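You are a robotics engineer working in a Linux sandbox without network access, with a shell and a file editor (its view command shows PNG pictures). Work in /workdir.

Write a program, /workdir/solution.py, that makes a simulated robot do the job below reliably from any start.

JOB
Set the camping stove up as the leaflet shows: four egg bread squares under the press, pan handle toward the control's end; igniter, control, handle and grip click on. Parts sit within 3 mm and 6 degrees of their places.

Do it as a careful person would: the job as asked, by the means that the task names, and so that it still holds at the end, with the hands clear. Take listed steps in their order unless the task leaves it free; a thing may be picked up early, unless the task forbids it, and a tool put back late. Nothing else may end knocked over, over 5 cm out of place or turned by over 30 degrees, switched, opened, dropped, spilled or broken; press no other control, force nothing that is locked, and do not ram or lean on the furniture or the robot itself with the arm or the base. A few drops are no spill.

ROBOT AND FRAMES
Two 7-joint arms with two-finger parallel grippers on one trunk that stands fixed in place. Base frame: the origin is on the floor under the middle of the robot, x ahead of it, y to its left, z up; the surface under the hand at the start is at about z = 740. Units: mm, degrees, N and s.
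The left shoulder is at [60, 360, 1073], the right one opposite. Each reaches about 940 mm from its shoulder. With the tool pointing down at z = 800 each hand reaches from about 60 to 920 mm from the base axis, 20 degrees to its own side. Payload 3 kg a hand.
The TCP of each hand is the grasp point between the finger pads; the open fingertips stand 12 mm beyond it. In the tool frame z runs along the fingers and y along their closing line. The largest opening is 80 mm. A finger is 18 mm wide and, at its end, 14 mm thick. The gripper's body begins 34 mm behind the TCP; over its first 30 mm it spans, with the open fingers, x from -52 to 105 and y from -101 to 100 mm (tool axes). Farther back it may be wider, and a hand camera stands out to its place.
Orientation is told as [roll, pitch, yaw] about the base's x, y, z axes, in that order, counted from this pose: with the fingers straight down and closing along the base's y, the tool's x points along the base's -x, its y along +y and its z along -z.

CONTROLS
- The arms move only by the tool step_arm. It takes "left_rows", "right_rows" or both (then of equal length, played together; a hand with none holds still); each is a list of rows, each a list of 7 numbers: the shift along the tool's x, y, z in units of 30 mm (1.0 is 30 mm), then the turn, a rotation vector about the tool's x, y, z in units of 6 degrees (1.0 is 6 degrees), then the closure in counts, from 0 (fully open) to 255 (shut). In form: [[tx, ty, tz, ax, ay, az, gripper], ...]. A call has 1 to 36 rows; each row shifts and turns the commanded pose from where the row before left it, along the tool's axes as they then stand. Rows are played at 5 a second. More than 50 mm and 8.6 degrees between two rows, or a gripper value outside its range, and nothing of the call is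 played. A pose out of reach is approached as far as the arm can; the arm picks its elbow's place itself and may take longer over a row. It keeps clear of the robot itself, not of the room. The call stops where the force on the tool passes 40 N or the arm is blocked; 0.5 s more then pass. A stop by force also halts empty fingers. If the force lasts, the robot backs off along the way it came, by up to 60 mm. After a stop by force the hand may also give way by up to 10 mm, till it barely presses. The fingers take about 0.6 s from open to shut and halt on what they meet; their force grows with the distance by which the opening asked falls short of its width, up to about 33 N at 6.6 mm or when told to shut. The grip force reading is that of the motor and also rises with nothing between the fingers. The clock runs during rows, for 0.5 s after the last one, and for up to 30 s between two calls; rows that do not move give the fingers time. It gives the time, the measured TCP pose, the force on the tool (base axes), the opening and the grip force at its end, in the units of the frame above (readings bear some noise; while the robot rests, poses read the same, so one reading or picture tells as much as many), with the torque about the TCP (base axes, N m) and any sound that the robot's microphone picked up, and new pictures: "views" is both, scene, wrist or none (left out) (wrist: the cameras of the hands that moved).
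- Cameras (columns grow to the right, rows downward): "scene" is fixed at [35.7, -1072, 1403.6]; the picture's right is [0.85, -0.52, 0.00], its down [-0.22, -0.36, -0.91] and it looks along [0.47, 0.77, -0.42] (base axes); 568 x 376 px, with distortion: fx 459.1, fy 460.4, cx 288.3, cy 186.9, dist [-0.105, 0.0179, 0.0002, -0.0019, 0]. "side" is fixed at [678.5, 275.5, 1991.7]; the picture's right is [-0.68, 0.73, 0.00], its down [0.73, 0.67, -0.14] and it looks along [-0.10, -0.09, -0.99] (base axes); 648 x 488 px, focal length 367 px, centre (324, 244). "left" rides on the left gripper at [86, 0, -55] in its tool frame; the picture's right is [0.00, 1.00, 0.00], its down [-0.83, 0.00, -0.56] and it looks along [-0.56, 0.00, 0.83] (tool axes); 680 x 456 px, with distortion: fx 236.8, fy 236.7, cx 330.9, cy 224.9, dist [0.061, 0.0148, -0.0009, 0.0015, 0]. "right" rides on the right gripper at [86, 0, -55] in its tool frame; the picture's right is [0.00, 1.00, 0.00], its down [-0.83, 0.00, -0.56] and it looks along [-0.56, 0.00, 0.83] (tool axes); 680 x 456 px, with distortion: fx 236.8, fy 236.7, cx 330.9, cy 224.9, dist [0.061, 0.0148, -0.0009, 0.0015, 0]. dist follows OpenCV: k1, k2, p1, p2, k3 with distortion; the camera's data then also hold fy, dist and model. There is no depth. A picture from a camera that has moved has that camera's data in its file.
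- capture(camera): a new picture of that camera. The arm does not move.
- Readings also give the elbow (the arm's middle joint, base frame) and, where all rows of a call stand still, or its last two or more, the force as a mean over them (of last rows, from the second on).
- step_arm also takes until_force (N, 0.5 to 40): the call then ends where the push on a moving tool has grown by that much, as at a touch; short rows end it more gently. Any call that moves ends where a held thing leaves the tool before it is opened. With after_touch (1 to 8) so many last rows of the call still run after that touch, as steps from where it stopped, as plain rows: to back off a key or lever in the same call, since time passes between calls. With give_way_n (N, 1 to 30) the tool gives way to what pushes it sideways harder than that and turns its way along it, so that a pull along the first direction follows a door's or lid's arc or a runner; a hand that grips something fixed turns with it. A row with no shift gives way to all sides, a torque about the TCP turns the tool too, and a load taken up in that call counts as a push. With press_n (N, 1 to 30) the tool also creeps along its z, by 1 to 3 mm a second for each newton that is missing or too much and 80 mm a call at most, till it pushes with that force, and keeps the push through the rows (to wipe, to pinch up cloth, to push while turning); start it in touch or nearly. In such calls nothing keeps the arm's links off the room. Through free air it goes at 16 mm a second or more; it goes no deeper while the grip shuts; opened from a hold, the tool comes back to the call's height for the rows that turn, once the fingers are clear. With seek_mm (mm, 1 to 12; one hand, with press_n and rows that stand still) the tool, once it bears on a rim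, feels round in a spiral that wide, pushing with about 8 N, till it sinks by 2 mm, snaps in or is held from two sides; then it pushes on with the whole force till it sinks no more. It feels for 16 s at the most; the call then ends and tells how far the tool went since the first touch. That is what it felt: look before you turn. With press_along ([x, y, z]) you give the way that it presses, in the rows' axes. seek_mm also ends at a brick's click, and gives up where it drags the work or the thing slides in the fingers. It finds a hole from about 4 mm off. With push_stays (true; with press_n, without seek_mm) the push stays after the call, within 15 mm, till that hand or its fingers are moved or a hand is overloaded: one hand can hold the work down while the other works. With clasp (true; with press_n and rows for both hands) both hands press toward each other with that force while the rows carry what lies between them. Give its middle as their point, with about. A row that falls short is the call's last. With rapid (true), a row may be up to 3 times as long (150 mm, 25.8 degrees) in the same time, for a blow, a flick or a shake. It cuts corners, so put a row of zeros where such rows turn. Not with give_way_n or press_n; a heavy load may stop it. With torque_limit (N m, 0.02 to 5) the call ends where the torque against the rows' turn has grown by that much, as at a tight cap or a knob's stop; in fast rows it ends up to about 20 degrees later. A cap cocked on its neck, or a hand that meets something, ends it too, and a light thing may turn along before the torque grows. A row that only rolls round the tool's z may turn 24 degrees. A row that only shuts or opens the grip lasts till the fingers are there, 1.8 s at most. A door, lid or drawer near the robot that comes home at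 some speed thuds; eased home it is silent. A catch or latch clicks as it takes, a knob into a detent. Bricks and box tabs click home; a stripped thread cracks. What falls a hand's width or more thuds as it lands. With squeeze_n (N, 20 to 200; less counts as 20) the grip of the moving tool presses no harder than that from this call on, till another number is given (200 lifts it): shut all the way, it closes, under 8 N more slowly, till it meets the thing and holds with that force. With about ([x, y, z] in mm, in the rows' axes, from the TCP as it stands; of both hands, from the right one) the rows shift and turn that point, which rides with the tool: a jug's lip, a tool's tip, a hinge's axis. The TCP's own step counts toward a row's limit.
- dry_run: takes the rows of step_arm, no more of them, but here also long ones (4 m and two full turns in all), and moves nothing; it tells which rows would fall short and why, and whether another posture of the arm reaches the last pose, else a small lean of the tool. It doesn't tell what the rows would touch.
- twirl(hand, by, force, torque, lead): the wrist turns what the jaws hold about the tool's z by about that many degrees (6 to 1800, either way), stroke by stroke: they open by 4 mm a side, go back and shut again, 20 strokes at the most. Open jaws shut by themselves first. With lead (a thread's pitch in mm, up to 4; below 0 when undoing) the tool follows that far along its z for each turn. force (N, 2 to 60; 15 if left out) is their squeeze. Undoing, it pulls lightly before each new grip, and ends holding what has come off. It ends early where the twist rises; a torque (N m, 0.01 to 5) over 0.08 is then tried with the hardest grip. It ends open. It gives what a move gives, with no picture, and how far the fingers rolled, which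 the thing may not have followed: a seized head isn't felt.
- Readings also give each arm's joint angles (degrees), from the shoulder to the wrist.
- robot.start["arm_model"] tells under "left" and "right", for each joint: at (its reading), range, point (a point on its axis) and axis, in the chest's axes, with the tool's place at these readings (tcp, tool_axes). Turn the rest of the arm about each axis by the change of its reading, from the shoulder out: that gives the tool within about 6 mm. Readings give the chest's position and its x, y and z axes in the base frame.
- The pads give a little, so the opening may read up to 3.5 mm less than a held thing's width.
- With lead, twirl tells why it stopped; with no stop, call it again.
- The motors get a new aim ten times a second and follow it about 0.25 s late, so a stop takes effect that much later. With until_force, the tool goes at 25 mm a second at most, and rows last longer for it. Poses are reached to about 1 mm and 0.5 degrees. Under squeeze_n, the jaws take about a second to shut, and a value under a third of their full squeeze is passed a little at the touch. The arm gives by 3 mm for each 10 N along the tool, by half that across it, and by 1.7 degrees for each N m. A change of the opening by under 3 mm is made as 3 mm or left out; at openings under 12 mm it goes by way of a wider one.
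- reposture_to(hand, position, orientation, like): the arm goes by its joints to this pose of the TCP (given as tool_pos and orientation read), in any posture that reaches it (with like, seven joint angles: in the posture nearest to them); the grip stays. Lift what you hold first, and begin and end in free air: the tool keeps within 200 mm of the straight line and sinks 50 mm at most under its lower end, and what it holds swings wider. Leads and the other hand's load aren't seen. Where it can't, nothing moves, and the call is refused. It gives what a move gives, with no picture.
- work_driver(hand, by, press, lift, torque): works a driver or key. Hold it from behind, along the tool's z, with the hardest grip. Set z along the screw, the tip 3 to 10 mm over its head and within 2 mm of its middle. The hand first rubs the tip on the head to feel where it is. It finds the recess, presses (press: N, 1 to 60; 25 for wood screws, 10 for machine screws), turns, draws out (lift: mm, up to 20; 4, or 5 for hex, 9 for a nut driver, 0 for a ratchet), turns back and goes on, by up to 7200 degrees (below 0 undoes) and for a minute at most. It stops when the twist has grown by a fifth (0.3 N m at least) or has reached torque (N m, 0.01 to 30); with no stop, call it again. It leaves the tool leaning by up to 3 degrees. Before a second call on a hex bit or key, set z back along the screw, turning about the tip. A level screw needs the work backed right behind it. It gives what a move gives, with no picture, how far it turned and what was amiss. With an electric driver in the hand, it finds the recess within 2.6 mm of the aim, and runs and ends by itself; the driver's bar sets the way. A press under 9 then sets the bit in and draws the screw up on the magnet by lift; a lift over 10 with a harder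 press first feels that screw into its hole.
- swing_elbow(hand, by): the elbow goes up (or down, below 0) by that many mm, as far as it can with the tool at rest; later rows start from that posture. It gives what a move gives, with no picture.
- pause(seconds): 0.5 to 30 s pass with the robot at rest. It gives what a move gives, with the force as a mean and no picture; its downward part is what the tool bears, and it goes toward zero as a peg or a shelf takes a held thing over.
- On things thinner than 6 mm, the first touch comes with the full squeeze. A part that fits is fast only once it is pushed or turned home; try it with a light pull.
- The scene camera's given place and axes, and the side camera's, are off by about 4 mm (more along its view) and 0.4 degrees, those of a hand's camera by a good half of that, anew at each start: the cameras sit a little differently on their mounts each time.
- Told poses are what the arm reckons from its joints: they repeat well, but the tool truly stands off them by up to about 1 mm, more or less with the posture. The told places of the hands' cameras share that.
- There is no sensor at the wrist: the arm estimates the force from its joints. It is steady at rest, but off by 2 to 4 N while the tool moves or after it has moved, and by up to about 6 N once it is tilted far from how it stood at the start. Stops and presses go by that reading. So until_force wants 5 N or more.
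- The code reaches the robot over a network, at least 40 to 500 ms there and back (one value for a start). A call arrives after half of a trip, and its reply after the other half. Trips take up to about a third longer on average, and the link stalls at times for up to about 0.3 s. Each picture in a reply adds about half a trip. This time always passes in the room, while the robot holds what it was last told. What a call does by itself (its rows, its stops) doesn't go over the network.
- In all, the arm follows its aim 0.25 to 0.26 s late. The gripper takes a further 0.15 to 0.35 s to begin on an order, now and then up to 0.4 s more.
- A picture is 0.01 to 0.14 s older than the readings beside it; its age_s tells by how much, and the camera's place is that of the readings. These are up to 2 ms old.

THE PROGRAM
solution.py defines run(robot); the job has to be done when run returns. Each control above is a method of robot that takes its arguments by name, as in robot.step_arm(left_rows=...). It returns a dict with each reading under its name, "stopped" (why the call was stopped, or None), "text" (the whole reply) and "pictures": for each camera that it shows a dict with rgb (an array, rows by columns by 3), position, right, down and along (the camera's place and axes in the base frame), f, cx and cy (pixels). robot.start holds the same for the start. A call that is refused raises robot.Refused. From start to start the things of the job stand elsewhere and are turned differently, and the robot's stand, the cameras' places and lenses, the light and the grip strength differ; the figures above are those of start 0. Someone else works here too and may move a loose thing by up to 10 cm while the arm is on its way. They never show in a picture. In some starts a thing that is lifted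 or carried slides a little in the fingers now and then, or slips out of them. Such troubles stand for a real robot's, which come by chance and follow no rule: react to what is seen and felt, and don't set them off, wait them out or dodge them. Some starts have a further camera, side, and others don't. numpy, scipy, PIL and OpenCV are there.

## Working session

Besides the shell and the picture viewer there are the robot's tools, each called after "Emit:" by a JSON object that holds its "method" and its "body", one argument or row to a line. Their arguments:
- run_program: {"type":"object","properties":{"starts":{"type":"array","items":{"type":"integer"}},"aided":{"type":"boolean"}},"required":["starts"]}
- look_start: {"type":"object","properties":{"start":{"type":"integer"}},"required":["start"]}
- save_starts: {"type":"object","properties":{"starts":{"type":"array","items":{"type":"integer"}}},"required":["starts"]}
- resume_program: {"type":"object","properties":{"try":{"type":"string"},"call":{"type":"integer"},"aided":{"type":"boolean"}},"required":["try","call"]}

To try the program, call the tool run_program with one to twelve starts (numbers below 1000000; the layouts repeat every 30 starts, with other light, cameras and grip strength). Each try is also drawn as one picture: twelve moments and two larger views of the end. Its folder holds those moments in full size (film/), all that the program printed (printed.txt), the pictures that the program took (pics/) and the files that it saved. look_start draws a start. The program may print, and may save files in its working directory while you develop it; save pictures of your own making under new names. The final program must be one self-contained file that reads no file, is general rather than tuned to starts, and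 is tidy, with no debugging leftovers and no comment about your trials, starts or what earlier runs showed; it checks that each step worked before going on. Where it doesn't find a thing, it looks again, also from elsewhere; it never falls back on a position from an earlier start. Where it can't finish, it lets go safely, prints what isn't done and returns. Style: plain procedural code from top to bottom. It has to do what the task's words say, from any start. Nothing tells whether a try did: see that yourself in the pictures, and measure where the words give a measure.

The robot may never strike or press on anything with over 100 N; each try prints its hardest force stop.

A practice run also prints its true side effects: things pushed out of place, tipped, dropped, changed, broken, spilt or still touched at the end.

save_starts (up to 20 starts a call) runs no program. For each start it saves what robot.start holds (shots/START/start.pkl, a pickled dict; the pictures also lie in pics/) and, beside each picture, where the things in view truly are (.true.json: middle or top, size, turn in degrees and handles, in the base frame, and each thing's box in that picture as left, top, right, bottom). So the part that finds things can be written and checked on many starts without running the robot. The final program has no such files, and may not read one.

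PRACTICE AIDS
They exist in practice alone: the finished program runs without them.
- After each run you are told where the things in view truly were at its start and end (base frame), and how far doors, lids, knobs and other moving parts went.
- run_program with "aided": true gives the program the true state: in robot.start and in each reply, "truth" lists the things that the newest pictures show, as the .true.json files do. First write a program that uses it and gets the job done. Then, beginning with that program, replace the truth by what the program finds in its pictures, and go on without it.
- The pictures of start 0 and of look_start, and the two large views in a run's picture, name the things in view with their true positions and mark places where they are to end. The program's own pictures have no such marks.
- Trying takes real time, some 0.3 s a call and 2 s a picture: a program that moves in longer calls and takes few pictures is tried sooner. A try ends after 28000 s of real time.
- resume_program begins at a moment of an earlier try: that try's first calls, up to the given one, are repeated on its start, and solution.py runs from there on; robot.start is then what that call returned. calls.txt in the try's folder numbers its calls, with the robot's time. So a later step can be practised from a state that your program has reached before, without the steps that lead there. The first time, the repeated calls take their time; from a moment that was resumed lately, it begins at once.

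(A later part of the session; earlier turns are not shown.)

```bash
cd /workdir && cat src/b_look.py src/c_find.py
```

```text
# ---------------------------------------------------------------- pictures

# Edges of a finger as the hand camera sees them: tool x, y outward from the pad's face, z.
FINGER_EDGES = np.array([
    [(8.97, 14.17, 9.17), (8.28, -0.23, 9.25)], [(9.06, 9.16, 8.58), (8.87, 9.4, -6.26)],
    [(8.8, 7.68, -6.75), (-8.41, 7.86, -6.34)], [(-8.41, 7.86, -6.34), (-8.75, 0.5, -5.66)],
    [(8.97, 14.17, 9.17), (8.77, 14.42, -6.59)], [(8.78, 16.07, -6.8), (10.45, 25.13, -22.98)],
    [(10.45, 25.13, -22.98), (10.18, 25.36, -29.11)], [(-8.41, 7.86, -6.34), (-10.35, 16.22, -20.71)],
    [(10.07, 11.74, -23.18), (10.61, 11.29, -31.45)], [(10.22, 16.51, -23.2), (10.07, 11.74, -23.18)]])
FINGER_SHIFT = vec(0.3, 0.0, 0.0)

# The boxes that hold a finger: x, y outward from the pad's face, z.
FINGER_BOXES = [((-9, 9), (0, 14.4), (-7, 12)), ((-10.5, 10.5), (7, 20), (-15, -7)),
                ((-10.5, 10.5), (11, 26), (-34, -15))]


def project(view, points):
    """Pixels of points; those behind the lens or far to its side land outside the picture."""
    q = (points - view['at'][:3, 3]) @ view['at'][:3, :3]
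    depth = np.maximum(q[..., 2], 1e-3)
    x, y = np.clip(q[..., 0] / depth, -3, 3), np.clip(q[..., 1] / depth, -3, 3)
    k1, k2, p1, p2 = view['dist'][:4]
    r2 = x * x + y * y
    k = 1 + r2 * (k1 + k2 * r2)
    return np.stack([view['f'] * (x * k + 2 * p1 * x * y + p2 * (r2 + 2 * x * x)) + view['cx'],
                     view['fy'] * (y * k + p1 * (r2 + 2 * y * y) + 2 * p2 * x * y) + view['cy']], -1)


def sample(image, pixels, smooth=cv2.INTER_LINEAR):
    shape = pixels.shape[:-1]
    grid = np.ascontiguousarray(pixels, np.float32).reshape(-1, shape[-1], 2)
    return cv2.remap(image, grid, None, smooth).reshape(shape + image.shape[2:])


def finger_corners(gap, side):
    return [np.array([(x, side * (gap / 2 + y), z) for x, y, z in itertools.product(*box)])
            for box in FINGER_BOXES]


def make_view(picture, hand, at_tool, gap):
    """A hand camera's picture with its true place and a mask of what the fingers leave free."""
    view = {key: picture[key] for key in ('f', 'fy', 'cx', 'cy', 'dist')}
    view.update(at=at_tool @ W['lens'][hand], tool=at_tool, hand=hand, rgb=picture['rgb'], slopes={})
    view['soft'] = cv2.GaussianBlur(picture['rgb'].astype(np.float32), (0, 0), 0.6) + 25
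    view['frame'] = np.zeros(picture['rgb'].shape[:2], np.float32)
    view['frame'][4:-20, 4:-4] = 1
    view['free'] = view['frame'].copy()
    for side in (-1, 1):
        for corners in finger_corners(gap, side):
            rim = cv2.convexHull(project(view, carry(at_tool, corners)).round().astype(np.int32))
            cv2.fillConvexPoly(view['free'], rim, 0)
    view['free'] = cv2.erode(view['free'], np.ones((7, 7)))
    return view


def slopes(view, blur):
    """The products of the colour gradients, from which an edge of any direction can be read."""
    if blur not in view['slopes']:
        soft = np.log(cv2.GaussianBlur(view['soft'], (0, 0), blur))
        gx, gy = (cv2.Sobel(soft, -1, *order) * (blur + 0.5) / 8 for order in ((1, 0), (0, 1)))
        view['slopes'][blur] = np.dstack([(gx * gx).sum(2), (gx * gy).sum(2), (gy * gy).sum(2)])
    return view['slopes'][blur]


def hidden(points, eye, things):
    """Which points the things, given as (name, pose), hide from eye."""
    hit = np.zeros(len(points), bool)
    for name, T in things:
        starts, rays = carry(inverse(T), points), unit((eye - points) @ T[:3, :3])
        layers = np.unique([(s['z0'] + 0.4, s['z1'] - 0.4) for s in SHAPES[kind(name)]])
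        lengths = np.c_[np.tile(np.geomspace(1.2, 110, 26), (len(points), 1)),
                        np.clip((layers - starts[:, 2:]) / (rays[:, 2:] + 1e-9), 1.2, 200)]
        local = starts[:, None] + lengths[..., None] * rays[:, None]
        near = (np.abs(local[..., :2]).max(-1) < radius(name)) & (local[..., 2] < height(name))
        solid = np.zeros(near.shape, bool)
        solid[near] = inside(name, local[near], -0.25)
        hit |= solid.any(1)
    return hit


def in_sight(view, points):
    pixels = project(view, points)[None]
    ahead_of_fingers = carry(inverse(view['tool']), points)[:, 0] > 11
    return np.where(ahead_of_fingers, sample(view['frame'], pixels)[0], sample(view['free'], pixels)[0]) > 0.9


def visible_edges(name, T, view, others=()):
    eye = view['at'][:3, 3]
    points, tangents = outline(name, carry(inverse(T), eye))
    points, tangents = carry(T, points), tangents @ T[:3, :3].T
    shown = in_sight(view, points)
    shown[shown] = ~hidden(points[shown], eye, [(name, T), *others])
    return points[shown], tangents[shown]


# ---------------------------------------------------------------- fitting a shape to edges

def nudges(steps, pivot):
    """Rigid motions from rows of shifts and turns in the pivot's axes."""
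    D = np.tile(np.eye(4), (len(steps), 1, 1))
    D[:, :3, :3], D[:, :3, 3] = turn(steps[:, 3:]), steps[:, :3]
    return pivot @ D @ inverse(pivot)


def trace(view, edges, D):
    """Pixels and unit normals of the edge points under each of the motions D."""
    points, tangents = edges
    R = D[:, :3, :3].transpose(0, 2, 1)
    placed = points @ R + D[:, None, :3, 3]
    pixels = project(view, placed)
    along = project(view, placed + 0.3 * tangents @ R) - pixels
    along /= np.linalg.norm(along, axis=-1, keepdims=True) + 1e-9
    return pixels, along[..., ::-1] * [-1, 1]


def edge_strength(view, edges, D, blur):
    """For each motion and point, from 0 to 1, how well the picture has an edge of that direction."""
    pixels, n = trace(view, edges, D)
    xx, xy, yy = np.moveaxis(sample(slopes(view, blur), pixels), -1, 0)
    across = np.maximum(xx * n[..., 0] ** 2 + 2 * xy * n[..., 0] * n[..., 1] + yy * n[..., 1] ** 2, 0)
    across, along = np.sqrt(across), np.sqrt(np.maximum(xx + yy - across, 0))
    return np.maximum(across - 2 * along, 0) / (across + 0.06)


def nearest_edges(view, pixels, normals, reach):
    """How far along its normal the strongest edge near each pixel lies, and whether there is one."""
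    steps = np.arange(-reach - 1, reach + 1.01, 0.5)
    profile = sample(view['soft'], pixels[:, None] + steps[:, None] * normals[:, None], cv2.INTER_CUBIC)
    slope = np.linalg.norm(profile[:, 2:] - profile[:, :-2], axis=2)
    best = 1 + np.argmax(slope[:, 1:-1], 1)
    a, b, c = (slope[np.arange(len(best)), best + k] for k in (-1, 0, 1))
    fraction = np.clip(0.5 * (a - c) / np.minimum(a - 2 * b + c, -1e-6), -1, 1)
    return steps[best + 1] + 0.5 * fraction, (b >= a) & (b >= c) & (b > 0.03 * profile.mean((1, 2)))


def search_edges(pairs, pivot, span, tries):
    """The motion within span that lays the edges best on the pictures, found from coarse to fine."""
    rng = np.random.default_rng(0)
    pairs = [(view, (p[::len(p) // 50 + 1], t[::len(p) // 50 + 1])) for view, (p, t) in pairs]
    scales = [view['f'] / np.linalg.norm(p.mean(0) - view['at'][:3, 3]) for view, (p, _) in pairs]
    lever = np.radians(max(np.linalg.norm(p - pivot[:3, 3], axis=1).max() for _, (p, _) in pairs))
    extent = span * np.repeat([1, lever], 3)
    pitch = max((np.prod(np.maximum(2 * extent, 1)[span > 0]) / tries) ** (1 / np.count_nonzero(span)), 0.5)
    steps = rng.uniform(-1, 1, (tries, 6)) * span
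    steps[0] = 0
    for _ in range(4):
        score = 0
        for (view, edges), scale in zip(pairs, scales):
            blur = float(np.clip(2 ** np.round(np.log2(0.5 * pitch * scale)), 1, 4))
            score = score + edge_strength(view, edges, nudges(steps, pivot), blur).sum(1)
        leaders = steps[np.argsort(-score)[:12]]
        spread = np.minimum(span / 2, 0.6 * pitch / np.repeat([1, lever], 3))
        steps = np.vstack([leaders, np.repeat(leaders, 20, 0) + rng.normal(size=(240, 6)) * spread])
        steps = np.clip(steps, -span, span)
        pitch *= 0.55
    return leaders[0]


def polish_edges(pairs, pivot, span, step):
    """Least squares from step on, to a fraction of a pixel. A step of span weighs as much as one pixel's miss."""
    free = np.flatnonzero(span)
    step = step.copy()
    for reach in (2.5, 2, 1.5, 1.5, 1.5):
        D = nudges(np.vstack([step, step + 1e-3 * np.eye(6)[free]]), pivot)
        H, g = np.diag(1 / span[free] ** 2), -step[free] / span[free] ** 2
        for view, edges in pairs:
            pixels, normals = trace(view, edges, D)
            miss, found = nearest_edges(view, pixels[0], normals[0], reach)
            J = ((pixels[1:] - pixels[0]) * normals[0]).sum(-1) / 1e-3
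            weight = found / (1 + (miss / (0.4 * reach)) ** 2)
            H, g = H + (J * weight) @ J.T, g + (J * weight) @ miss
        step[free] += np.linalg.solve(H, g)
    return step


def fit(name, T, views, span, pivot=None, others=(), tries=500):
    """The pose near T that fits the views best, and the share of its edges that they confirm.

    span limits the shifts and turns along the axes of pivot, by default the room's at the part.
    """
    pivot = pose(T[:3, 3]) if pivot is None else pivot
    span = np.array(span, float)
    D = np.eye(4)[None]
    for coarse in (True, False):
        edges = [visible_edges(name, D[0] @ T, view, others) for view in views]
        pairs = [(view, (carry(inverse(D[0]), points), tangents @ D[0, :3, :3]))
                 for view, (points, tangents) in zip(views, edges) if len(points) >= 12]
        if not pairs:
            return T, 0.0
        step = search_edges(pairs, pivot, span, tries) if coarse else polish_edges(pairs, pivot, span / 4, step)
        D = nudges(step[None], pivot)
    return D[0] @ T, float(np.concatenate([edge_strength(view, edges, D, 1.0)[0] for view, edges in pairs]).mean())


def calibrate(hand, picture, at_tool, gap):
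    """Finds how the hand camera really sits on its mount, from where it sees the fingers."""
    W['lens'][hand] = inverse(at_tool) @ pose(picture['position'],
                                              np.c_[picture['right'], picture['down'], picture['along']])
    view = make_view(picture, hand, at_tool, gap)
    ends = np.vstack([(FINGER_EDGES + FINGER_SHIFT + [0, gap / 2, 0]) * [1, side, 1] for side in (-1, 1)])
    along = ends[:, 1] - ends[:, 0]
    points = ends[:, :1] + np.linspace(0.15, 0.85, 8)[:, None] * along[:, None]
    tangents = np.repeat(along / np.linalg.norm(along, axis=1, keepdims=True), 8, 0)
    pairs = [(view, (carry(at_tool, points.reshape(-1, 3)), tangents @ at_tool[:3, :3].T))]
    step = search_edges(pairs, view['at'], vec(6, 6, 12, 0, 0, 0), 8000)
    step = polish_edges(pairs, view['at'], vec(6, 6, 12, 0.4, 0.4, 0.4), step)
    W['lens'][hand] = W['lens'][hand] @ inverse(nudges(step[None], np.eye(4))[0])


# ---------------------------------------------------------------- finding the parts on the table

CELL = 2.5
MAP_X, MAP_Y = np.arange(150, 1150, CELL), np.arange(-800, 800, CELL)
MAP = np.stack(np.broadcast_arrays(MAP_X[:, None], MAP_Y, 0.0), -1).astype(np.float32)
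LYING = pose((-12, 0, 7), turn([0, 90, 0]))
LEAFLET_LEAN = 0.65


def cell_of(points):
    i = np.clip((points[..., 0] - MAP_X[0]) / CELL + 0.5, 0, len(MAP_X) - 1).astype(int)
    j = np.clip((points[..., 1] - MAP_Y[0]) / CELL + 0.5, 0, len(MAP_Y) - 1).astype(int)
    return i, j


def brush(size):
    n = 2 * round(size / CELL) + 1
    return cv2.getStructuringElement(cv2.MORPH_ELLIPSE, (n, n))


def ramp(value, start, end):
    return np.clip((value - start) / (end - start), 0, 1)


def add_tones(view):
    """Grades each pixel from 0 to 1 for each tone, with the bare table's colour as the reference."""
    log = np.log(cv2.GaussianBlur(view['rgb'].astype(np.float32), (0, 0), 1.0) + 6)
    colour = np.dstack([log[..., 0] - log[..., 1], log[..., 1] - log[..., 2], log.mean(2)])
    table = (MAP[::6, ::6] + TABLE * UP).reshape(-1, 3)
    table = table[in_sight(view, table) & (np.linalg.norm(table - view['at'][:3, 3], axis=1) < 520)]
    seen = sample(colour, project(view, table)[None])[0]
    warm = seen[(seen[:, 0] > 0.13) & (seen[:, 0] < 0.5)]
    red, yellow, light = np.moveaxis(colour - np.median(warm if len(warm) > 20 else seen, 0), -1, 0)
    not_green = ramp(red, -0.5, -0.38)
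    view['tones'] = dict(
        grey=ramp(red, -0.1, -0.18) * ramp(yellow, 0.05, -0.08) * ramp(light, -0.6, -0.1) * not_green,
        dark=ramp(red, -0.03, -0.14) * ramp(yellow, 0.2, 0) * ramp(light, 0.25, -0.25) * not_green,
        yellow=ramp(red, -0.04, -0.11) * ramp(yellow, 0.05, 0.2) * not_green,
        brass=ramp(yellow, 0.3, 0.5) * ramp(red, -0.14, -0.07) * ramp(red, 0.35, 0.2),
        red=ramp(red, 0.35, 0.6),
        brown=ramp(red - 0.3 * yellow, 0.05, 0.12) * ramp(red, 0.5, 0.3),
        wood=ramp(abs(red - 0.3 * yellow), 0.12, 0.08) * ramp(abs(yellow), 0.42, 0.32) * ramp(red, -0.17, -0.12))
    view['planes'] = {}


def plane(view, z):
    """The pixel of each map cell at height z, and how much this view counts there."""
    z = round(z / 4) * 4
    if z not in view['planes']:
        points = MAP[::2, ::2] + z * UP
        pixels = cv2.resize(project(view, points).astype(np.float32), MAP.shape[1::-1])
        reach = np.linalg.norm(MAP + z * UP - view['at'][:3, 3], axis=-1)
        view['planes'][z] = pixels, (sample(view['free'], pixels) * (300 / reach) ** 6).astype(np.float32)
    return view['planes'][z]


def tone_map(views, tone, z):
    total, weights = 0, 0.002
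    for view in views:
        pixels, weight = plane(view, z)
        total, weights = total + sample(view['tones'][tone], pixels) * weight, weights + weight
    return total / weights


def relief(name, T):
    """The part's top surface as a height map over the table."""
    top = np.zeros(MAP.shape[:2], np.float32)
    for s in SHAPES[kind(name)]:
        if tilt(T) > 10:
            rim = carry(T, np.vstack([loop(s, z, 0, 3)[0] for z in (s['z0'], s['z1'])]))
            patch = cv2.fillConvexPoly(0 * top, cv2.convexHull(np.int32(np.transpose(cell_of(rim)[::-1]))), 1)
            top = np.maximum(top, patch * rim[:, 2].max())
            continue
        (i0, i1), (j0, j1) = cell_of(T[:3, 3] + radius(name) * vec(-1.1, 1.1)[:, None])
        d = beyond(s, carry(inverse(T @ s['at']), MAP[i0:i1, j0:j1] + T[2, 3] * UP))
        top[i0:i1, j0:j1] = np.maximum(top[i0:i1, j0:j1], ((d < 0.5) & (d > -s['wall'] - 0.5)) * (T[2, 3] + s['z1']))
    return top


def tone_kernels(name, yaw):
    """For each tone and height of the part, a kernel: that tone on the part, and not round it."""
    n = int((radius(name) + 12) / CELL)
    grid = np.stack(np.broadcast_arrays(np.arange(-n, n + 1)[:, None], np.arange(-n, n + 1), 0), -1) * CELL
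    shape = [block(12, 7, 1, 0, 8, tone='grey')] if name == 'igniter' else SHAPES[name]
    areas, near = {}, np.full(grid.shape[:2], np.inf)
    for s in shape:
        d = beyond(s, carry(inverse(flat(0, 0, 0, yaw) @ s['at']), grid))
        d = np.maximum(d, -s['wall'] - d)
        near = np.minimum(near, d)
        if s['tone']:
            areas[s['tone'], s['z1']] = areas.get((s['tone'], s['z1']), False) | (d < 0)
    around = (near > 4) & (near < 12)
    share = {key: area.sum() ** 0.25 for key, area in areas.items()}
    return {key: (area / area.sum() - around / around.sum()) * share[key] / sum(share.values())
            for key, area in areas.items()}


def candidates(name, views, allowed, floor, number):
    """The places where the part's tones fit best, as (score, pose)."""
    period = 180 if name == 'igniter' else PERIOD[name]
    yaws = np.arange(0, max(period, 1), 6 if radius(name) > 60 else 15)
    maps, best, best_yaw = {}, np.zeros(allowed.shape, np.float32), np.zeros(allowed.shape)
    for yaw in yaws:
        score = 0
        for (tone, z), kernel in tone_kernels(name, yaw).items():
            if (tone, z) not in maps:
                maps[tone, z] = tone_map(views, tone, floor + z)
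            score = score + cv2.filter2D(maps[tone, z], -1, kernel.astype(np.float32))
        best_yaw[score > best] = yaw
        best = np.maximum(best, score)
    best *= allowed
    found = []
    for _ in range(number):
        i, j = np.unravel_index(np.argmax(best), best.shape)
        if best[i, j] < 0.1:
            break
        found.append((best[i, j], flat(MAP_X[i], MAP_Y[j], floor, best_yaw[i, j])))
        cv2.circle(best, (int(j), int(i)), round(max(0.4 * radius(name), 14) / CELL), 0, -1)
    return found


def best_views(views, T, number=4):
    place = T[None, :3, 3] + 10 * UP
    worth = [(0.3 + in_sight(view, place)[0]) * (sample(view['frame'], project(view, place)[None])[0, 0] + 0.1)
             / np.linalg.norm(place - view['at'][:3, 3]) for view in views]
    return [views[k] for k in np.argsort(worth)[::-1][:number]]


def locate(name, views, allowed, others, number=1, floor=TABLE):
    """Up to number poses of a part in the views, the most convincing first."""
    results = []
    for score, T in candidates(name, views, allowed, floor, number + 3):
        if name == 'igniter':
            guesses = [T @ flat(0, 0, 0, yaw) @ LYING for yaw in (0, 180)] + [T]
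        else:
            guesses = [T @ flat(0, 0, 0, yaw) for yaw in ((0, 180) if name == 'stove' else (0,))]
        fits = []
        for guess in guesses:
            turns = 20 if tilt(guess) > 45 else 9 if PERIOD[name] else 0
            fits.append(fit(name, guess, best_views(views, T), (6, 6, 0, 0, 0, turns), others=others, tries=250))
        T, support = max(fits, key=lambda f: f[1])
        results.append((score * support, support, T))
    results.sort(key=lambda r: -r[0])
    chosen = []
    for merit, support, T in results:
        if merit > 0.07 and support > 0.22 and all(apart(T, other) > radius(name) for other in chosen):
            chosen.append(T)
    return chosen[:number]


def silhouettes(view, things):
    mask = np.zeros(view['free'].shape, np.float32)
    for name, T in things:
        pixels = project(view, carry(T, hull(name, 8)))
        if np.abs(pixels).max() < 3000:
            cv2.fillConvexPoly(mask, cv2.convexHull(pixels.round().astype(np.int32)), 1)
    return cv2.dilate(mask, np.ones((7, 7)))


def bare_table(views):
    """Where any view shows the table's wood."""
    bare = np.zeros(MAP.shape[:2], np.uint8)
    for view in views:
        pixels, weight = plane(view, TABLE)
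        wood = np.uint8((sample(view['tones']['wood'], pixels) > 0.5) & (weight > 0.004))
        bare |= cv2.morphologyEx(wood, cv2.MORPH_OPEN, brush(3))
    return bare


def map_walls(views):
    """The heights of the walls and of the leaflets, which lean back from the edge of the bare table."""
    bare = cv2.morphologyEx(bare_table(views), cv2.MORPH_OPEN, brush(10))
    _, labels, stats, _ = cv2.connectedComponentsWithStats(bare)
    bare = (labels > 0) & (stats[labels, cv2.CC_STAT_AREA] * CELL ** 2 > 6000)
    rear, left = MAP_X[bare.sum(1) > 12].max(), MAP_Y[bare.sum(0) > 40].max()
    far = np.where(bare, MAP_X[:, None], 0).max(0)
    screened = (far < rear - 120) & (MAP_Y < left - 250)
    foot = np.median(far[screened & (np.abs(MAP_Y) < 200)]) if screened[np.abs(MAP_Y) < 200].any() else rear
    screened = np.uint8((far < foot + 30) & (MAP_Y < left - 250))[None]
    screened = cv2.morphologyEx(screened, cv2.MORPH_OPEN, np.ones((1, 50), np.uint8))[0]
    room = TABLE + np.clip((MAP[..., 0] - foot) / LEAFLET_LEAN, 0, 285) * screened
    room[(MAP[..., 0] > rear) | (MAP[..., 1] > left)] = 3000
    return room.astype(np.float32)


def map_clutter(views, walls, things):
    """The heights of things that are no part of the job: whatever no view shows to be empty."""
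    shown = np.zeros(MAP.shape[:2])
    for view in views:
        pixels, weight = plane(view, TABLE)
        shown += (weight > 0.01) * (1 - sample(silhouettes(view, things), pixels))
    taken = np.uint8((shown > 0.9) & (bare_table(views) == 0) & (walls <= TABLE) & (MAP[..., 0] > 330))
    for name, T in things:
        taken &= cv2.dilate(relief(name, T), brush(6)) == 0
    taken = cv2.morphologyEx(taken, cv2.MORPH_OPEN, brush(5)) > 0
    points, top = MAP[taken], np.full(taken.sum(), TABLE + 90.0)
    for z in TABLE + np.arange(85, 0, -5):
        for view in views if len(points) else ():
            pixels = project(view, points + z * UP)[:, None]
            wood = cv2.erode(view['tones']['wood'], np.ones((3, 3))) * view['free']
            top[sample(wood, pixels)[:, 0] > 0.5] = z
    labels = cv2.connectedComponents(np.uint8(taken))[1][taken]
    for label in np.unique(labels):
        top[labels == label] = np.minimum(top[labels == label], np.percentile(top[labels == label], 30) + 20)
    clutter = np.full(MAP.shape[:2], TABLE, np.float32)
    clutter[taken] = top
    return clutter


def open_table(walls, things):
    """The cells where the middle of a further part can lie."""
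    top = walls
    for name, T in things:
        top = np.maximum(top, cv2.morphologyEx(relief(name, T), cv2.MORPH_CLOSE, brush(1)))
    return cv2.dilate(top, brush(6)) <= TABLE
```

```bash
cd /workdir && cat src/d_arm.py src/e_plan.py
```

```text
# ---------------------------------------------------------------- reach and clearance

UPPER_ARM, FOREARM, ELBOW_KINK, WRIST_OFFSET, TOOL_LENGTH = 326.6, 392.8, np.radians(12.1), 88.0, 206.9
LEVELS = vec(0, 2.5, 5, 7.5, 12.5, 20, 32.5, 50, 65, 80)

# Balls that hold the hand (tool x, y, z, radius), and the radii of those along the arm.
HAND_BALLS = np.array([(0, y, -64, 40) for y in (-72, -36, 0, 36, 72)]
                      + [(-34, 0, -62, 26), (92, 0, -60, 26), (55, 0, -82, 24), (0, -18, -10, 26), (0, 18, -10, 26)]
                      + [(0, 0, -135, 50), (0, 0, -175, 50), (60, 0, -140, 32)], float)
ARM_RADII = vec(50, 65, 65, 65, 65, 65, 80)


def dot(a, b):
    return (a * b).sum(-1, keepdims=True)


def spread(T, points):
    """The points under each of the poses T."""
    return points @ T[:, :3, :3].transpose(0, 2, 1) + T[:, None, :3, 3]


def posture(hand, T):
    """For tool poses, elbow up: the margin to the arm's limits, the last joint's angle and balls along the arm."""
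    shoulder, z = W['shoulder'][hand], T[:, :3, 2]
    hub = T[:, :3, 3] - TOOL_LENGTH * z
    axis = unit(unit((hub - shoulder) * [1, 1, 0]) - 0.6 * UP)
    for _ in range(10):
        outward = unit(axis - dot(axis, z) * z)
        wrist = hub - WRIST_OFFSET * outward
        span = np.linalg.norm(wrist - shoulder, axis=1, keepdims=True)
        level = unit((wrist - shoulder) * [1, 1, 0])
        bend = np.arccos(np.clip((FOREARM ** 2 + span ** 2 - UPPER_ARM ** 2) / (2 * FOREARM * span), -1, 1))
        slope = np.arcsin((wrist - shoulder)[:, 2:] / span) - bend
        axis = unit(axis + np.cos(slope - ELBOW_KINK) * level + np.sin(slope - ELBOW_KINK) * UP)
    forearm = FOREARM * (np.cos(slope) * level + np.sin(slope) * UP)
    hinge = unit(np.cross(axis, z))
    twist, flex = (np.degrees(np.arccos(np.clip(c, -1, 1))) for c in (dot(hinge, np.cross(UP, level)), dot(axis, z)))
    roll = SIDE[hand] * np.degrees(np.arctan2(-dot(outward, T[:, :3, 1]), -dot(outward, T[:, :3, 0])))
    roll = wrap(roll + 45) - 45
    margin = np.hstack([UPPER_ARM + FOREARM - 2 - span, span - 230, 110 - twist, flex - 16, 160 - flex,
                        158 - abs(roll + 45)]).min(1)
    links = [hub - 20 * z, wrist - 60 * hinge, wrist + 60 * hinge] + [wrist - f * forearm for f in (0.2, 0.45, 0.7, 1)]
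    return margin, roll[:, 0], np.stack(links, 1)


def arm_balls(hand, T):
    centres = np.concatenate([spread(T, HAND_BALLS[:, :3]), posture(hand, T)[2]], 1)
    return centres, np.r_[HAND_BALLS[:, 3], ARM_RADII]


def arms_apart(hand, T, other):
    """How far the arm at each of the poses T stays from the other arm, whose tool is at other."""
    (mine, radii), (others, _) = arm_balls(hand, T), arm_balls(partner(hand), other[None])
    return (np.linalg.norm(mine[:, :, None] - others[0], axis=-1) - radii[:, None] - radii).min((1, 2))


def box_skin(box, step):
    axes = [np.linspace(lo, hi, int(np.ceil((hi - lo) / step)) + 1) for lo, hi in box]
    points = np.array(list(itertools.product(*axes)))
    return points[((points == points.min(0)) | (points == points.max(0))).any(1) & (points[:, 2] > points[:, 2].min())]


def body_points():
    shell = box_skin(((-20, 20), (-102, 102), (-106, -34)), 10)
    shell[:, 0] *= 1 + 0.6 * ramp(shell[:, 2], -34, -75)
    shell = shell[(shell[:, 2] > -62) | (np.abs(shell[:, 1]) > 95) | (shell[:, 2] < -95)]
    wrist = [loop(disc(45, 0, 0), z, 0, 18)[0] for z in (-110, -135, -160, -185)]
    return np.vstack([shell, *wrist, box_skin(((-52, -28), (-13, 13), (-84, -43)), 10),
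                      box_skin(((75, 109), (-12, 12), (-80, -48)), 10),
                      box_skin(((28, 75), (-8, 8), (-90, -72)), 18), box_skin(((45, 90), (-25, 25), (-170, -118)), 26)])


def finger_points(narrow, wide):
    """Points on the space that the fingers sweep between two openings."""
    one = np.vstack([box_skin((x, (narrow / 2 + y[0], wide / 2 + y[1]), z), 6 if z[1] > 0 else 11)
                     for x, y, z in FINGER_BOXES])
    return np.vstack([one, one * [1, -1, 1]])


BODY = body_points()


def obstacles(things, skip=()):
    """The height map of the room and the things, widened by each of LEVELS."""
    top = W['room']
    for name, T in things.items():
        if name not in skip:
            top = np.maximum(top, relief(name, T))
    maps = [top]
    for k in range(1, len(LEVELS)):
        maps.append(cv2.dilate(top, brush(LEVELS[k])) if LEVELS[k] < 25
                    else cv2.dilate(maps[-1], brush(LEVELS[k] - LEVELS[k - 1])))
    return np.dstack(maps)


def clearance(heights, points, depth=7, upward=1):
    """How far points stay from the obstacles; upward scales what a gap above a surface counts."""
    above = upward * (points[..., 2:].astype(np.float32) - heights[(*cell_of(points), slice(depth))])
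    return np.maximum(above, np.float32([-1e9, *LEVELS[:depth - 1]])).min(-1)


def rooms(hand, T, heights, fingers):
    """For each tool pose: the margins of the joints, the arm's links, the hand's body and the fingers."""
    result = np.full((len(T), 4), -1.0)
    result[:, 0], _, links = posture(hand, T)
    result[:, 1] = (clearance(heights, links, len(LEVELS)) - ARM_RADII).min(1)
    for part in np.array_split(np.flatnonzero((result[:, :2] >= 0).all(1)), len(T) // 200 + 1):
        result[part, 2] = clearance(heights, spread(T[part], BODY)).min(1)
        result[part, 3] = clearance(heights, spread(T[part], fingers), 6, 3).min(1)
    return result


# ---------------------------------------------------------------- moving

def partner(hand):
    return 'left' if hand == 'right' else 'right'


def tool(hand):
    angles = W['last'][hand + '_orientation']
    return pose(W['last'][hand + '_tool_pos'], Rotation.from_euler('xyz', angles, degrees=True).as_matrix() @ DOWN)


def opening(hand):
    return W['last'][hand + '_finger_gap']


def state_of(hand, T):
    """A tool pose as position, lean and yaw, with the yaw wound the way that the last joint allows."""
    axis = np.cross(-UP, T[:3, 2])
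    lean = unit(axis) * np.degrees(np.arctan2(np.linalg.norm(axis), -T[2, 2]))
    yaw = heading((turn(-lean) @ T[:3, :3] @ DOWN)[:, 0])
    near = SIDE[hand] * posture(hand, T[None])[1][0] + heading(T[:3, 3] - W['shoulder'][hand])
    return np.r_[T[:3, 3], lean[:2], near + wrap(yaw - near)]


def poses_of(states):
    T = np.tile(np.eye(4), (len(states), 1, 1))
    T[:, :3, :3] = turn(np.c_[states[:, 3:5], 0 * states[:, 5]]) @ turn(states[:, 5:] * UP) @ DOWN
    T[:, :3, 3] = states[:, :3]
    return T


def between(states, pace):
    """Evenly spaced states through the given ones, one for each row."""
    steps = [states[0][None]]
    for a, b in zip(states, states[1:]):
        n = int(np.ceil(max(np.linalg.norm((b - a)[:3]) / pace, np.linalg.norm((b - a)[3:]) / 7.5)))
        steps.append(np.linspace(a, b, n + 1)[1:])
    return np.vstack(steps)


def command(control, **arguments):
    try:
        W['last'] = W['last'] | dict(heard=None) | getattr(W['robot'], control)(**arguments)
    except W['robot'].Refused as refusal:
        raise RuntimeError(f'{control} was refused: {refusal}')


def send(hand, rows, **options):
    """Plays rows and returns why the arm stopped, if it did."""
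    for k in range(0, len(rows), 36):
        batch = [[*map(float, row), W['closure'][hand]] for row in rows[k:k + 36]]
        command('step_arm', **{hand + '_rows': batch}, **options)
        W['clicked'] |= 'snap' in str(W['last'].get('heard'))
        if W['last']['stopped']:
            return W['last']['stopped']
    return None


def follow(hand, states, pace=28, **options):
    states = between([state_of(hand, tool(hand)), *states], pace)
    T = poses_of(states)
    steps = np.linalg.inv(T[:-1]) @ T[1:]
    if not len(steps):
        return None
    turns = Rotation.from_matrix(steps[:, :3, :3]).as_rotvec(degrees=True)
    stop = send(hand, np.vstack([np.c_[steps[:, :3, 3] / 30, turns / 6], np.zeros(6)]), **options)
    if stop and 'left the tool' in stop:
        # A soft or sliding part sets this stop off too, so the camera has the last word.
        if W['load']:
            check_load(look(hand))
        reached = np.argmin(np.linalg.norm(states - state_of(hand, tool(hand)), axis=1))
        return follow(hand, states[min(reached + 1, len(states) - 1):], 1.1 * pace, **options)
    if stop and 'until_force' not in options:
        raise RuntimeError(f'the {hand} arm was stopped: {stop}')
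    return stop


def move(hand, *stops, pace=28, **options):
    """Moves the tool in straight lines through the given poses."""
    return follow(hand, [state_of(hand, T) for T in stops], pace, **options)


def rest(hand, rows=1, **options):
    return send(hand, np.zeros((rows, 6)), **options)


def set_gap(hand, gap):
    W['closure'][hand] = int(round(255 * (1 - min(gap, 80) / 80)))
    rest(hand)


def lift_elbow(hand):
    """Leaning the tool swings the elbow aside, out of the space that was found free for it."""
    if np.linalg.norm(W['last'][hand + '_elbow'] - posture(hand, tool(hand)[None])[2][0, -1]) > 35:
        command('swing_elbow', hand=hand, by=100)


def routes(hand, start, end):
    """Ways from one state to another, the plainest first: up, across and down."""
    middle = (start + end) / 2
    home = vec(560, 140 * SIDE[hand], 0, 0, 0, 0)
    low, high = sorted((start[2], end[2]))
    for z in np.r_[min(high, max(low, 1010)) + vec(0, 30, 70, 120, 180), low + vec(70, 0)]:
        a, b = (np.r_[s[:2], z, s[3:]] for s in (start, end))
        yield [a, b]
        for pull in (0, 0.5, 1):
            spot = np.r_[middle[:2] + pull * (home - middle)[:2], z, 0, 0]
            yield [a, np.r_[spot, middle[5]], b]
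            yield [a, np.r_[spot, start[5]], np.r_[spot, end[5]], b]


def travel(hand, target, load=None):
    """Takes the tool to target along a way that is free for the arm, the hand and the points load."""
    start, end = state_of(hand, tool(hand)), state_of(hand, target)
    heights, fingers = obstacles(W['things']), finger_points(opening(hand), opening(hand))
    best, best_room = None, 0
    for way in routes(hand, start, end):
        T = poses_of(between(way, 15))
        joints, links, body, tips = rooms(hand, T, heights, fingers).T
        gaps = arms_apart(hand, poses_of(between([start, *way, end], 15)), tool(partner(hand)))
        room = min(body.min(), tips.min(), gaps.min() + max(10 - gaps[0], 0),
                   99 if load is None else clearance(heights, spread(T, load)).min())
        if joints.min() > -2 and links.min() >= 0 and room > best_room:
            best, best_room = way, room
        if best_room >= 20:
            break
    if best_room < 5:
        raise RuntimeError(f'there is no free way for the {hand} hand')
    states = between([start, *best, end], 27)[1:]
    for part in np.array_split(states, len(states) // 14 + 1):
        follow(hand, part)
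        lift_elbow(hand)


def parking(hand):
    return pose((400, 370 * SIDE[hand], 1150), attitude())


def park(hand):
    if np.linalg.norm(tool(hand) - parking(hand)) > 20:
        travel(hand, parking(hand))


def get_ready(hand, gap):
    park(partner(hand))
    set_gap(hand, gap)


def look(hand):
    command('capture', camera=hand)
    return make_view(W['last']['pictures'][hand], hand, tool(hand), opening(hand))
# ---------------------------------------------------------------- choosing grips

# The jaws' opening on each part. The soft bread is held by this opening, the rest by force.
WIDTH = dict(igniter=13, control=33, bowl=3, base=53, ring=55, cover=55, stand=5, pan=3, handle=22, bread=48.6,
             press=22, grip=33)
CLICKS = ('igniter', 'control', 'handle', 'grip')
PITCHES = (0, 5, 10, 15, 20, 30, 38, -10, -17, -28)
OPEN_BY, LOOSE_BY = 17, 6
DETOUR = 12.0


def pinch(x, y, z, yaw, pitch, roll, gap, floor=0.0):
    """The tool's pose with the pads' middle at the point, or as much higher as the open fingers need."""
    R = attitude(yaw, pitch, roll)
    depth = np.abs(R[2]) @ [9, (gap + OPEN_BY) / 2 + 14.4, 9]
    return pose(vec(x, y, max(z, floor + depth + 2)) - 3 * R[:, 2], R)


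def holds(name):
    """The ways to hold an upright part: the point between the pads, yaw, roll, opening and a price.

    Those with a price of 5 or more serve only to fetch it.
    """
    gap = WIDTH[name]
    if name == 'bowl':
        return [(0, 78.5 * side, 13, 0, -9 * side, gap, 0) for side in (-1, 1)]
    if name == 'pan':
        return [(*(spin(yaw) @ vec(0, 78 * side, 17)), yaw, -9 * side, gap, 0)
                for yaw in (0, 90, 180, 270) for side in (-1, 1) if (spin(yaw) @ vec(0, side, 0))[0] < 0.5]
    if name == 'stand':
        return [(r, r, 42, yaw, 0, gap, r - 38.5 > 0) for r in (38, 45) for yaw in (45, 225)]
    if name == 'handle':
        return [(x, 0, 11, yaw, roll, gap, 5 * (x > 0) + abs(roll) / 2) for yaw in (0, 180)
                for x in (0, 35, 65, 95) for roll in ((0, -12, 12) if x else (0,))]
    if name == 'bread':
        return ([(x, 0, 15.5, 0, roll, gap, abs(x) / 5 + abs(roll)) for x in (0, -11, 11) for roll in (0, -8, 8)]
                + [(0, 0, 15.5, yaw, 0, 62, 10) for yaw in (39, 45, 51)])
    z = dict(grip=19, ring=11).get(name, 12)
    return [(0, 0, z, yaw, roll, gap, abs(roll)) for yaw in range(0, dict(control=360, press=90).get(name, 1), 15)
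            for roll in ((0, -9, 9) if name in ('base', 'control', 'grip') else (0,))]


def grips(name):
    """All grips of a part: the tool's pose in the part's frame as it takes it and as it then holds it."""
    found = []
    for (x, y, z, yaw, roll, gap, price), pitch in itertools.product(holds(name), PITCHES):
        hold = pinch(x, y, z, yaw, pitch, roll, gap, dict(press=5.3).get(name, 0))
        fits = price < 5 and abs(pitch) <= (20 if name in CLICKS + ('bread',) else 38)
        price += (pitch / 14) ** 2 * (1.5 if pitch < 0 else 1)
        found.append(dict(take=hold, hold=hold, gap=gap, fits=fits, price=price))
    # The igniter lies on its side. The closing jaws swing it into line; a slanted grip serves to stand it up.
    for yaw, swing, pitch in itertools.product((0, 90, 180, 270), (0, -20, 20), (0, 15, 30, 42, -15)):
        if name == 'igniter' and (pitch < 40 or yaw + swing == 0):
            gap, x = (26, 0) if yaw % 180 else (13, 2.8)
            take, hold = (inverse(LYING) @ pinch(x, 0, 0, yaw + s, pitch, 0, gap, -0.7) for s in (swing, 0))
            found.append(dict(take=take, hold=hold, gap=gap, fits=False,
                              price=(pitch / 25) ** 2 + abs(swing) / 2 + yaw % 180 / 10))
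    return [grip for grip in found if not inside(name, carry(grip['take'], BODY), 4).any()]


def variants(name, T):
    """The poses in which the part would look just as it does at T."""
    step = 360 if tilt(T) > 45 or name == 'control' else PERIOD[name] or 15
    return np.array([T @ flat(0, 0, 0, yaw) for yaw in range(0, 360, step)])


def rate(name, T, tools, gaps, heights, open_by):
    """For each hand and each tool pose in the part's frame: the lowest cost at T, and the part's pose for it."""
    turned = variants(name, T)
    costs = np.empty((len(SIDE), len(tools), len(turned)))
    for (side, hand), gap in itertools.product(enumerate(SIDE), np.unique(gaps)):
        poses = (turned[None] @ tools[gaps == gap, None]).reshape(-1, 4, 4)
        joints, links, body, tips = rooms(hand, poses, heights, finger_points(gap, gap + open_by)).T
        free = (joints >= 0) & (links >= 0) & (body >= 5) & (tips >= 2.5) & (poses[:, 2, 2] < -0.6)
        far = free & (SIDE[hand] * poses[:, 1, 3] < -50)
        free[far] = arms_apart(hand, poses[far] + pose(110 * UP) - np.eye(4), parking(partner(hand))) > 25
        cost = (10 / np.clip(tips, 1, 7.5) + 30 / np.clip(body, 1, 20) + 20 / np.clip(joints + 3, 1, 40)
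                + 6 / np.clip(links + 3, 1, 20) + np.maximum(-SIDE[hand] * poses[:, 1, 3] - 100, 0) / 50 - 3.6)
        costs[side, gaps == gap] = np.where(free, cost, np.inf).reshape(-1, len(turned))
    return costs.min(2), turned[costs.argmin(2)]


def layovers(name, things, heights):
    """Poses in which a part can be set down in the open, to be taken anew."""
    free = np.uint8(heights[..., 0] <= TABLE)
    room = np.minimum(cv2.distanceTransform(free, cv2.DIST_L2, 5) * CELL, 150)
    room = room * ((MAP[..., 0] > 400) & (MAP[..., 0] < 740) & (np.abs(MAP[..., 1]) < 380))
    room -= np.linalg.norm(MAP - vec(560, -100, 0), axis=-1) / 15
    middle = dict(handle=flat(-51.5, 0, 0), igniter=LYING).get(name, np.eye(4))
    period = 360 if name in ('igniter', 'control') else PERIOD[name]
    places = []
    for _ in range(3):
        i, j = np.unravel_index(np.argmax(room), room.shape)
        if room[i, j] > np.linalg.norm(carry(middle, hull(name))[:, :2], axis=1).max():
            places += [flat(MAP_X[i], MAP_Y[j], TABLE, yaw) @ middle for yaw in range(0, max(period, 1), 30)]
        cv2.circle(room, (int(j), int(i)), round(130 / CELL), 0, -1)
    if name == 'igniter':
        places += [things['stove'] @ flat(x, y, 57.8) for x, y in ((85, 55), (45, -62), (-92, 60), (-92, -60))]
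    return places


def fingertip(R, gap):
    """From the TCP, the lowest point of the shut fingers, or of the upper one if they are open."""
    upper = np.sign(R[2, 1] + 1e-9) * (gap / 2 + vec(0, 14.4))
    corners = np.array([(x, y, 12) for x in (-9, 9) for y in (upper if gap else (-14.4, 14.4))]) @ R.T
    return corners[corners[:, 2] < corners[:, 2].min() + 0.5].mean(0)


def brace(hand, at_tool, heights):
    """How the other hand can hold the pan down while this one is at at_tool; None if it can't."""
    leans = [attitude(yaw, pitch) for yaw in range(0, 360, 15) for pitch in (0, 10, 20, -10)]
    poses = np.array([seat('pan') @ pose(vec(-42, y, 3.6) - fingertip(R, 0), R) for R in leans for y in (-22, 22)])
    joints, links, body, tips = rooms(partner(hand), poses + pose(4 * UP) - np.eye(4), heights, finger_points(0, 0)).T
    room = np.min([arms_apart(partner(hand), poses, moved(at_tool, up * UP)) for up in (-50, 0, 50)], 0)
    free = (joints >= 5) & (links >= 0) & (body >= 5) & (tips >= 2.5) & (room >= 12)
    return poses[np.argmax(np.where(free, np.minimum(room, 45) - 1000 * poses[:, 2, 2], -np.inf))] if free.any() else None


def plan(name, things, goal, avoid=None):
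    """The next move of a part: to goal if one grip serves, else to a layover. None if no grip reaches it.

    With avoid, a map of later obstacles, it goes to a layover from which it can be fetched then.
    """
    part = kind(name)
    options = grips(part)
    taken, held, gaps, price, fits = (np.array([grip[key] for grip in options])
                                      for key in ('take', 'hold', 'gap', 'price', 'fits'))
    below = dict(cover='ring', bread='pan').get(part)
    heights = obstacles(things, [name, below if part == 'cover' and apart(things[name], goal) < 15 else None])
    take, sources = rate(part, things[name], taken, gaps, heights, OPEN_BY)
    take += price
    if not np.isfinite(take).any():
        return None
    finish, goals = rate(part, goal, held, gaps, obstacles(things, [name, below]), LOOSE_BY)
    finish[:, ~fits] = np.inf
    for side, k in np.argwhere(np.isfinite(finish)) if part == 'handle' else ():
        if brace(list(SIDE)[side], goals[side, k] @ held[k], heights) is None:
            finish[side, k] = np.inf
    ends = [(finish, goals)] if avoid is None else []
    if avoid is not None or (take + finish).min() > DETOUR:
        heights = heights if avoid is None else np.maximum(heights, avoid)
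        stops = [rate(part, T, held, gaps, heights, OPEN_BY) for T in layovers(part, things, heights)]
        onward = finish
        for _ in range(2 if stops else 0):
            values = [DETOUR + (cost + price + onward).min() for cost, _ in stops]
            onward = np.minimum(finish, np.min([cost + value for (cost, _), value in zip(stops, values)], 0))
        ends += [(cost + values[k], turned) for k, (cost, turned) in enumerate(stops)]
    totals = np.array([take + cost for cost, _ in ends])
    if not np.isfinite(totals).any():
        return None
    end, side, k = np.unravel_index(np.argmin(totals), totals.shape)
    return dict(options[k], hand=list(SIDE)[side], source=sources[side, k], target=ends[end][1][side, k],
                final=ends[end][1] is goals, cost=totals.min())


def plan_drag(name, things):
    """For a part that no grip reaches: how a fingertip on its top can draw it nearer.

    The farther behind the part's middle the fingertip bears, the less it can tip it.
    """
    T, heights = things[name], obstacles(things, [name])
    top = relief(name, T)
    crest = top > top.max() - 2.5
    inner = cv2.erode(np.uint8(crest), brush(5)) > 0
    spots = np.dstack([MAP[..., :2], top])[inner if inner.any() else crest]
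    middle = spots.mean(0)
    outside = carry(T, hull(name))
    outside = outside[outside[:, 2] > T[2, 3] + 4]
    best = dict(merit=-np.inf)
    for hand, bearing, gap in itertools.product(SIDE, (0, -25, 25, -60, 60), (0, 20, 27)):
        way = -spin(bearing) @ unit((middle - vec(450, 0.7 * middle[1], 0)) * [1, 1, 0])
        shifts = np.arange(0, 91, 10)[:, None] * way
        shifts = shifts[np.cumprod(clearance(heights, outside + shifts[:, None], 4).min(1) >= 0) > 0]
        axis = np.cross(unit((middle - W['shoulder'][hand]) * [1, 1, 0]), UP)
        leans = np.array([pose(-fingertip(R, gap), R) for angle in (0, 15, 20, 24, 28, 32, 36) for yaw in range(0, 360, 8)
                          for R in [turn(axis * angle) @ attitude(yaw)]])
        fingers = finger_points(gap, gap)
        for share in (0.85, 0.7, 0.5, 0.3, 0.1):
            depth, aside = (spots - middle) @ -way, np.abs(np.cross(spots - middle, way)[:, 2])
            poses = leans + pose(spots[np.argmin(np.abs(depth - np.quantile(depth, share)) + 0.3 * aside)]) - np.eye(4)
            poses = poses[posture(hand, poses)[0] >= 0]
            points = carry(inverse(T), spread(poses, fingers))
            poses = poses[~(inside(name, points, 2) & (points @ T[2, :3] < middle[2] - T[2, 3] - 2)).any(1)]
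            strokes = np.zeros(len(poses), int)
            for k, shift in enumerate(shifts):
                going = np.flatnonzero(strokes == k)
                joints, links, body, tips = rooms(hand, poses[going] + pose(shift) - np.eye(4), heights, fingers).T
                strokes[going[(joints >= 0) & (links >= 0) & (body >= 4) & (tips >= 2.5)]] += 1
            merit = strokes + 16 * share + 5 * poses[:, 2, 2] ** 2 - abs(bearing) / 20 - gap / 20
            for k in np.flatnonzero(strokes > 2):
                if merit[k] > best['merit']:
                    best = dict(merit=merit[k], hand=hand, gap=gap, start=poses[k], shift=shifts[strokes[k] - 1])
    return best if 'hand' in best else None
```

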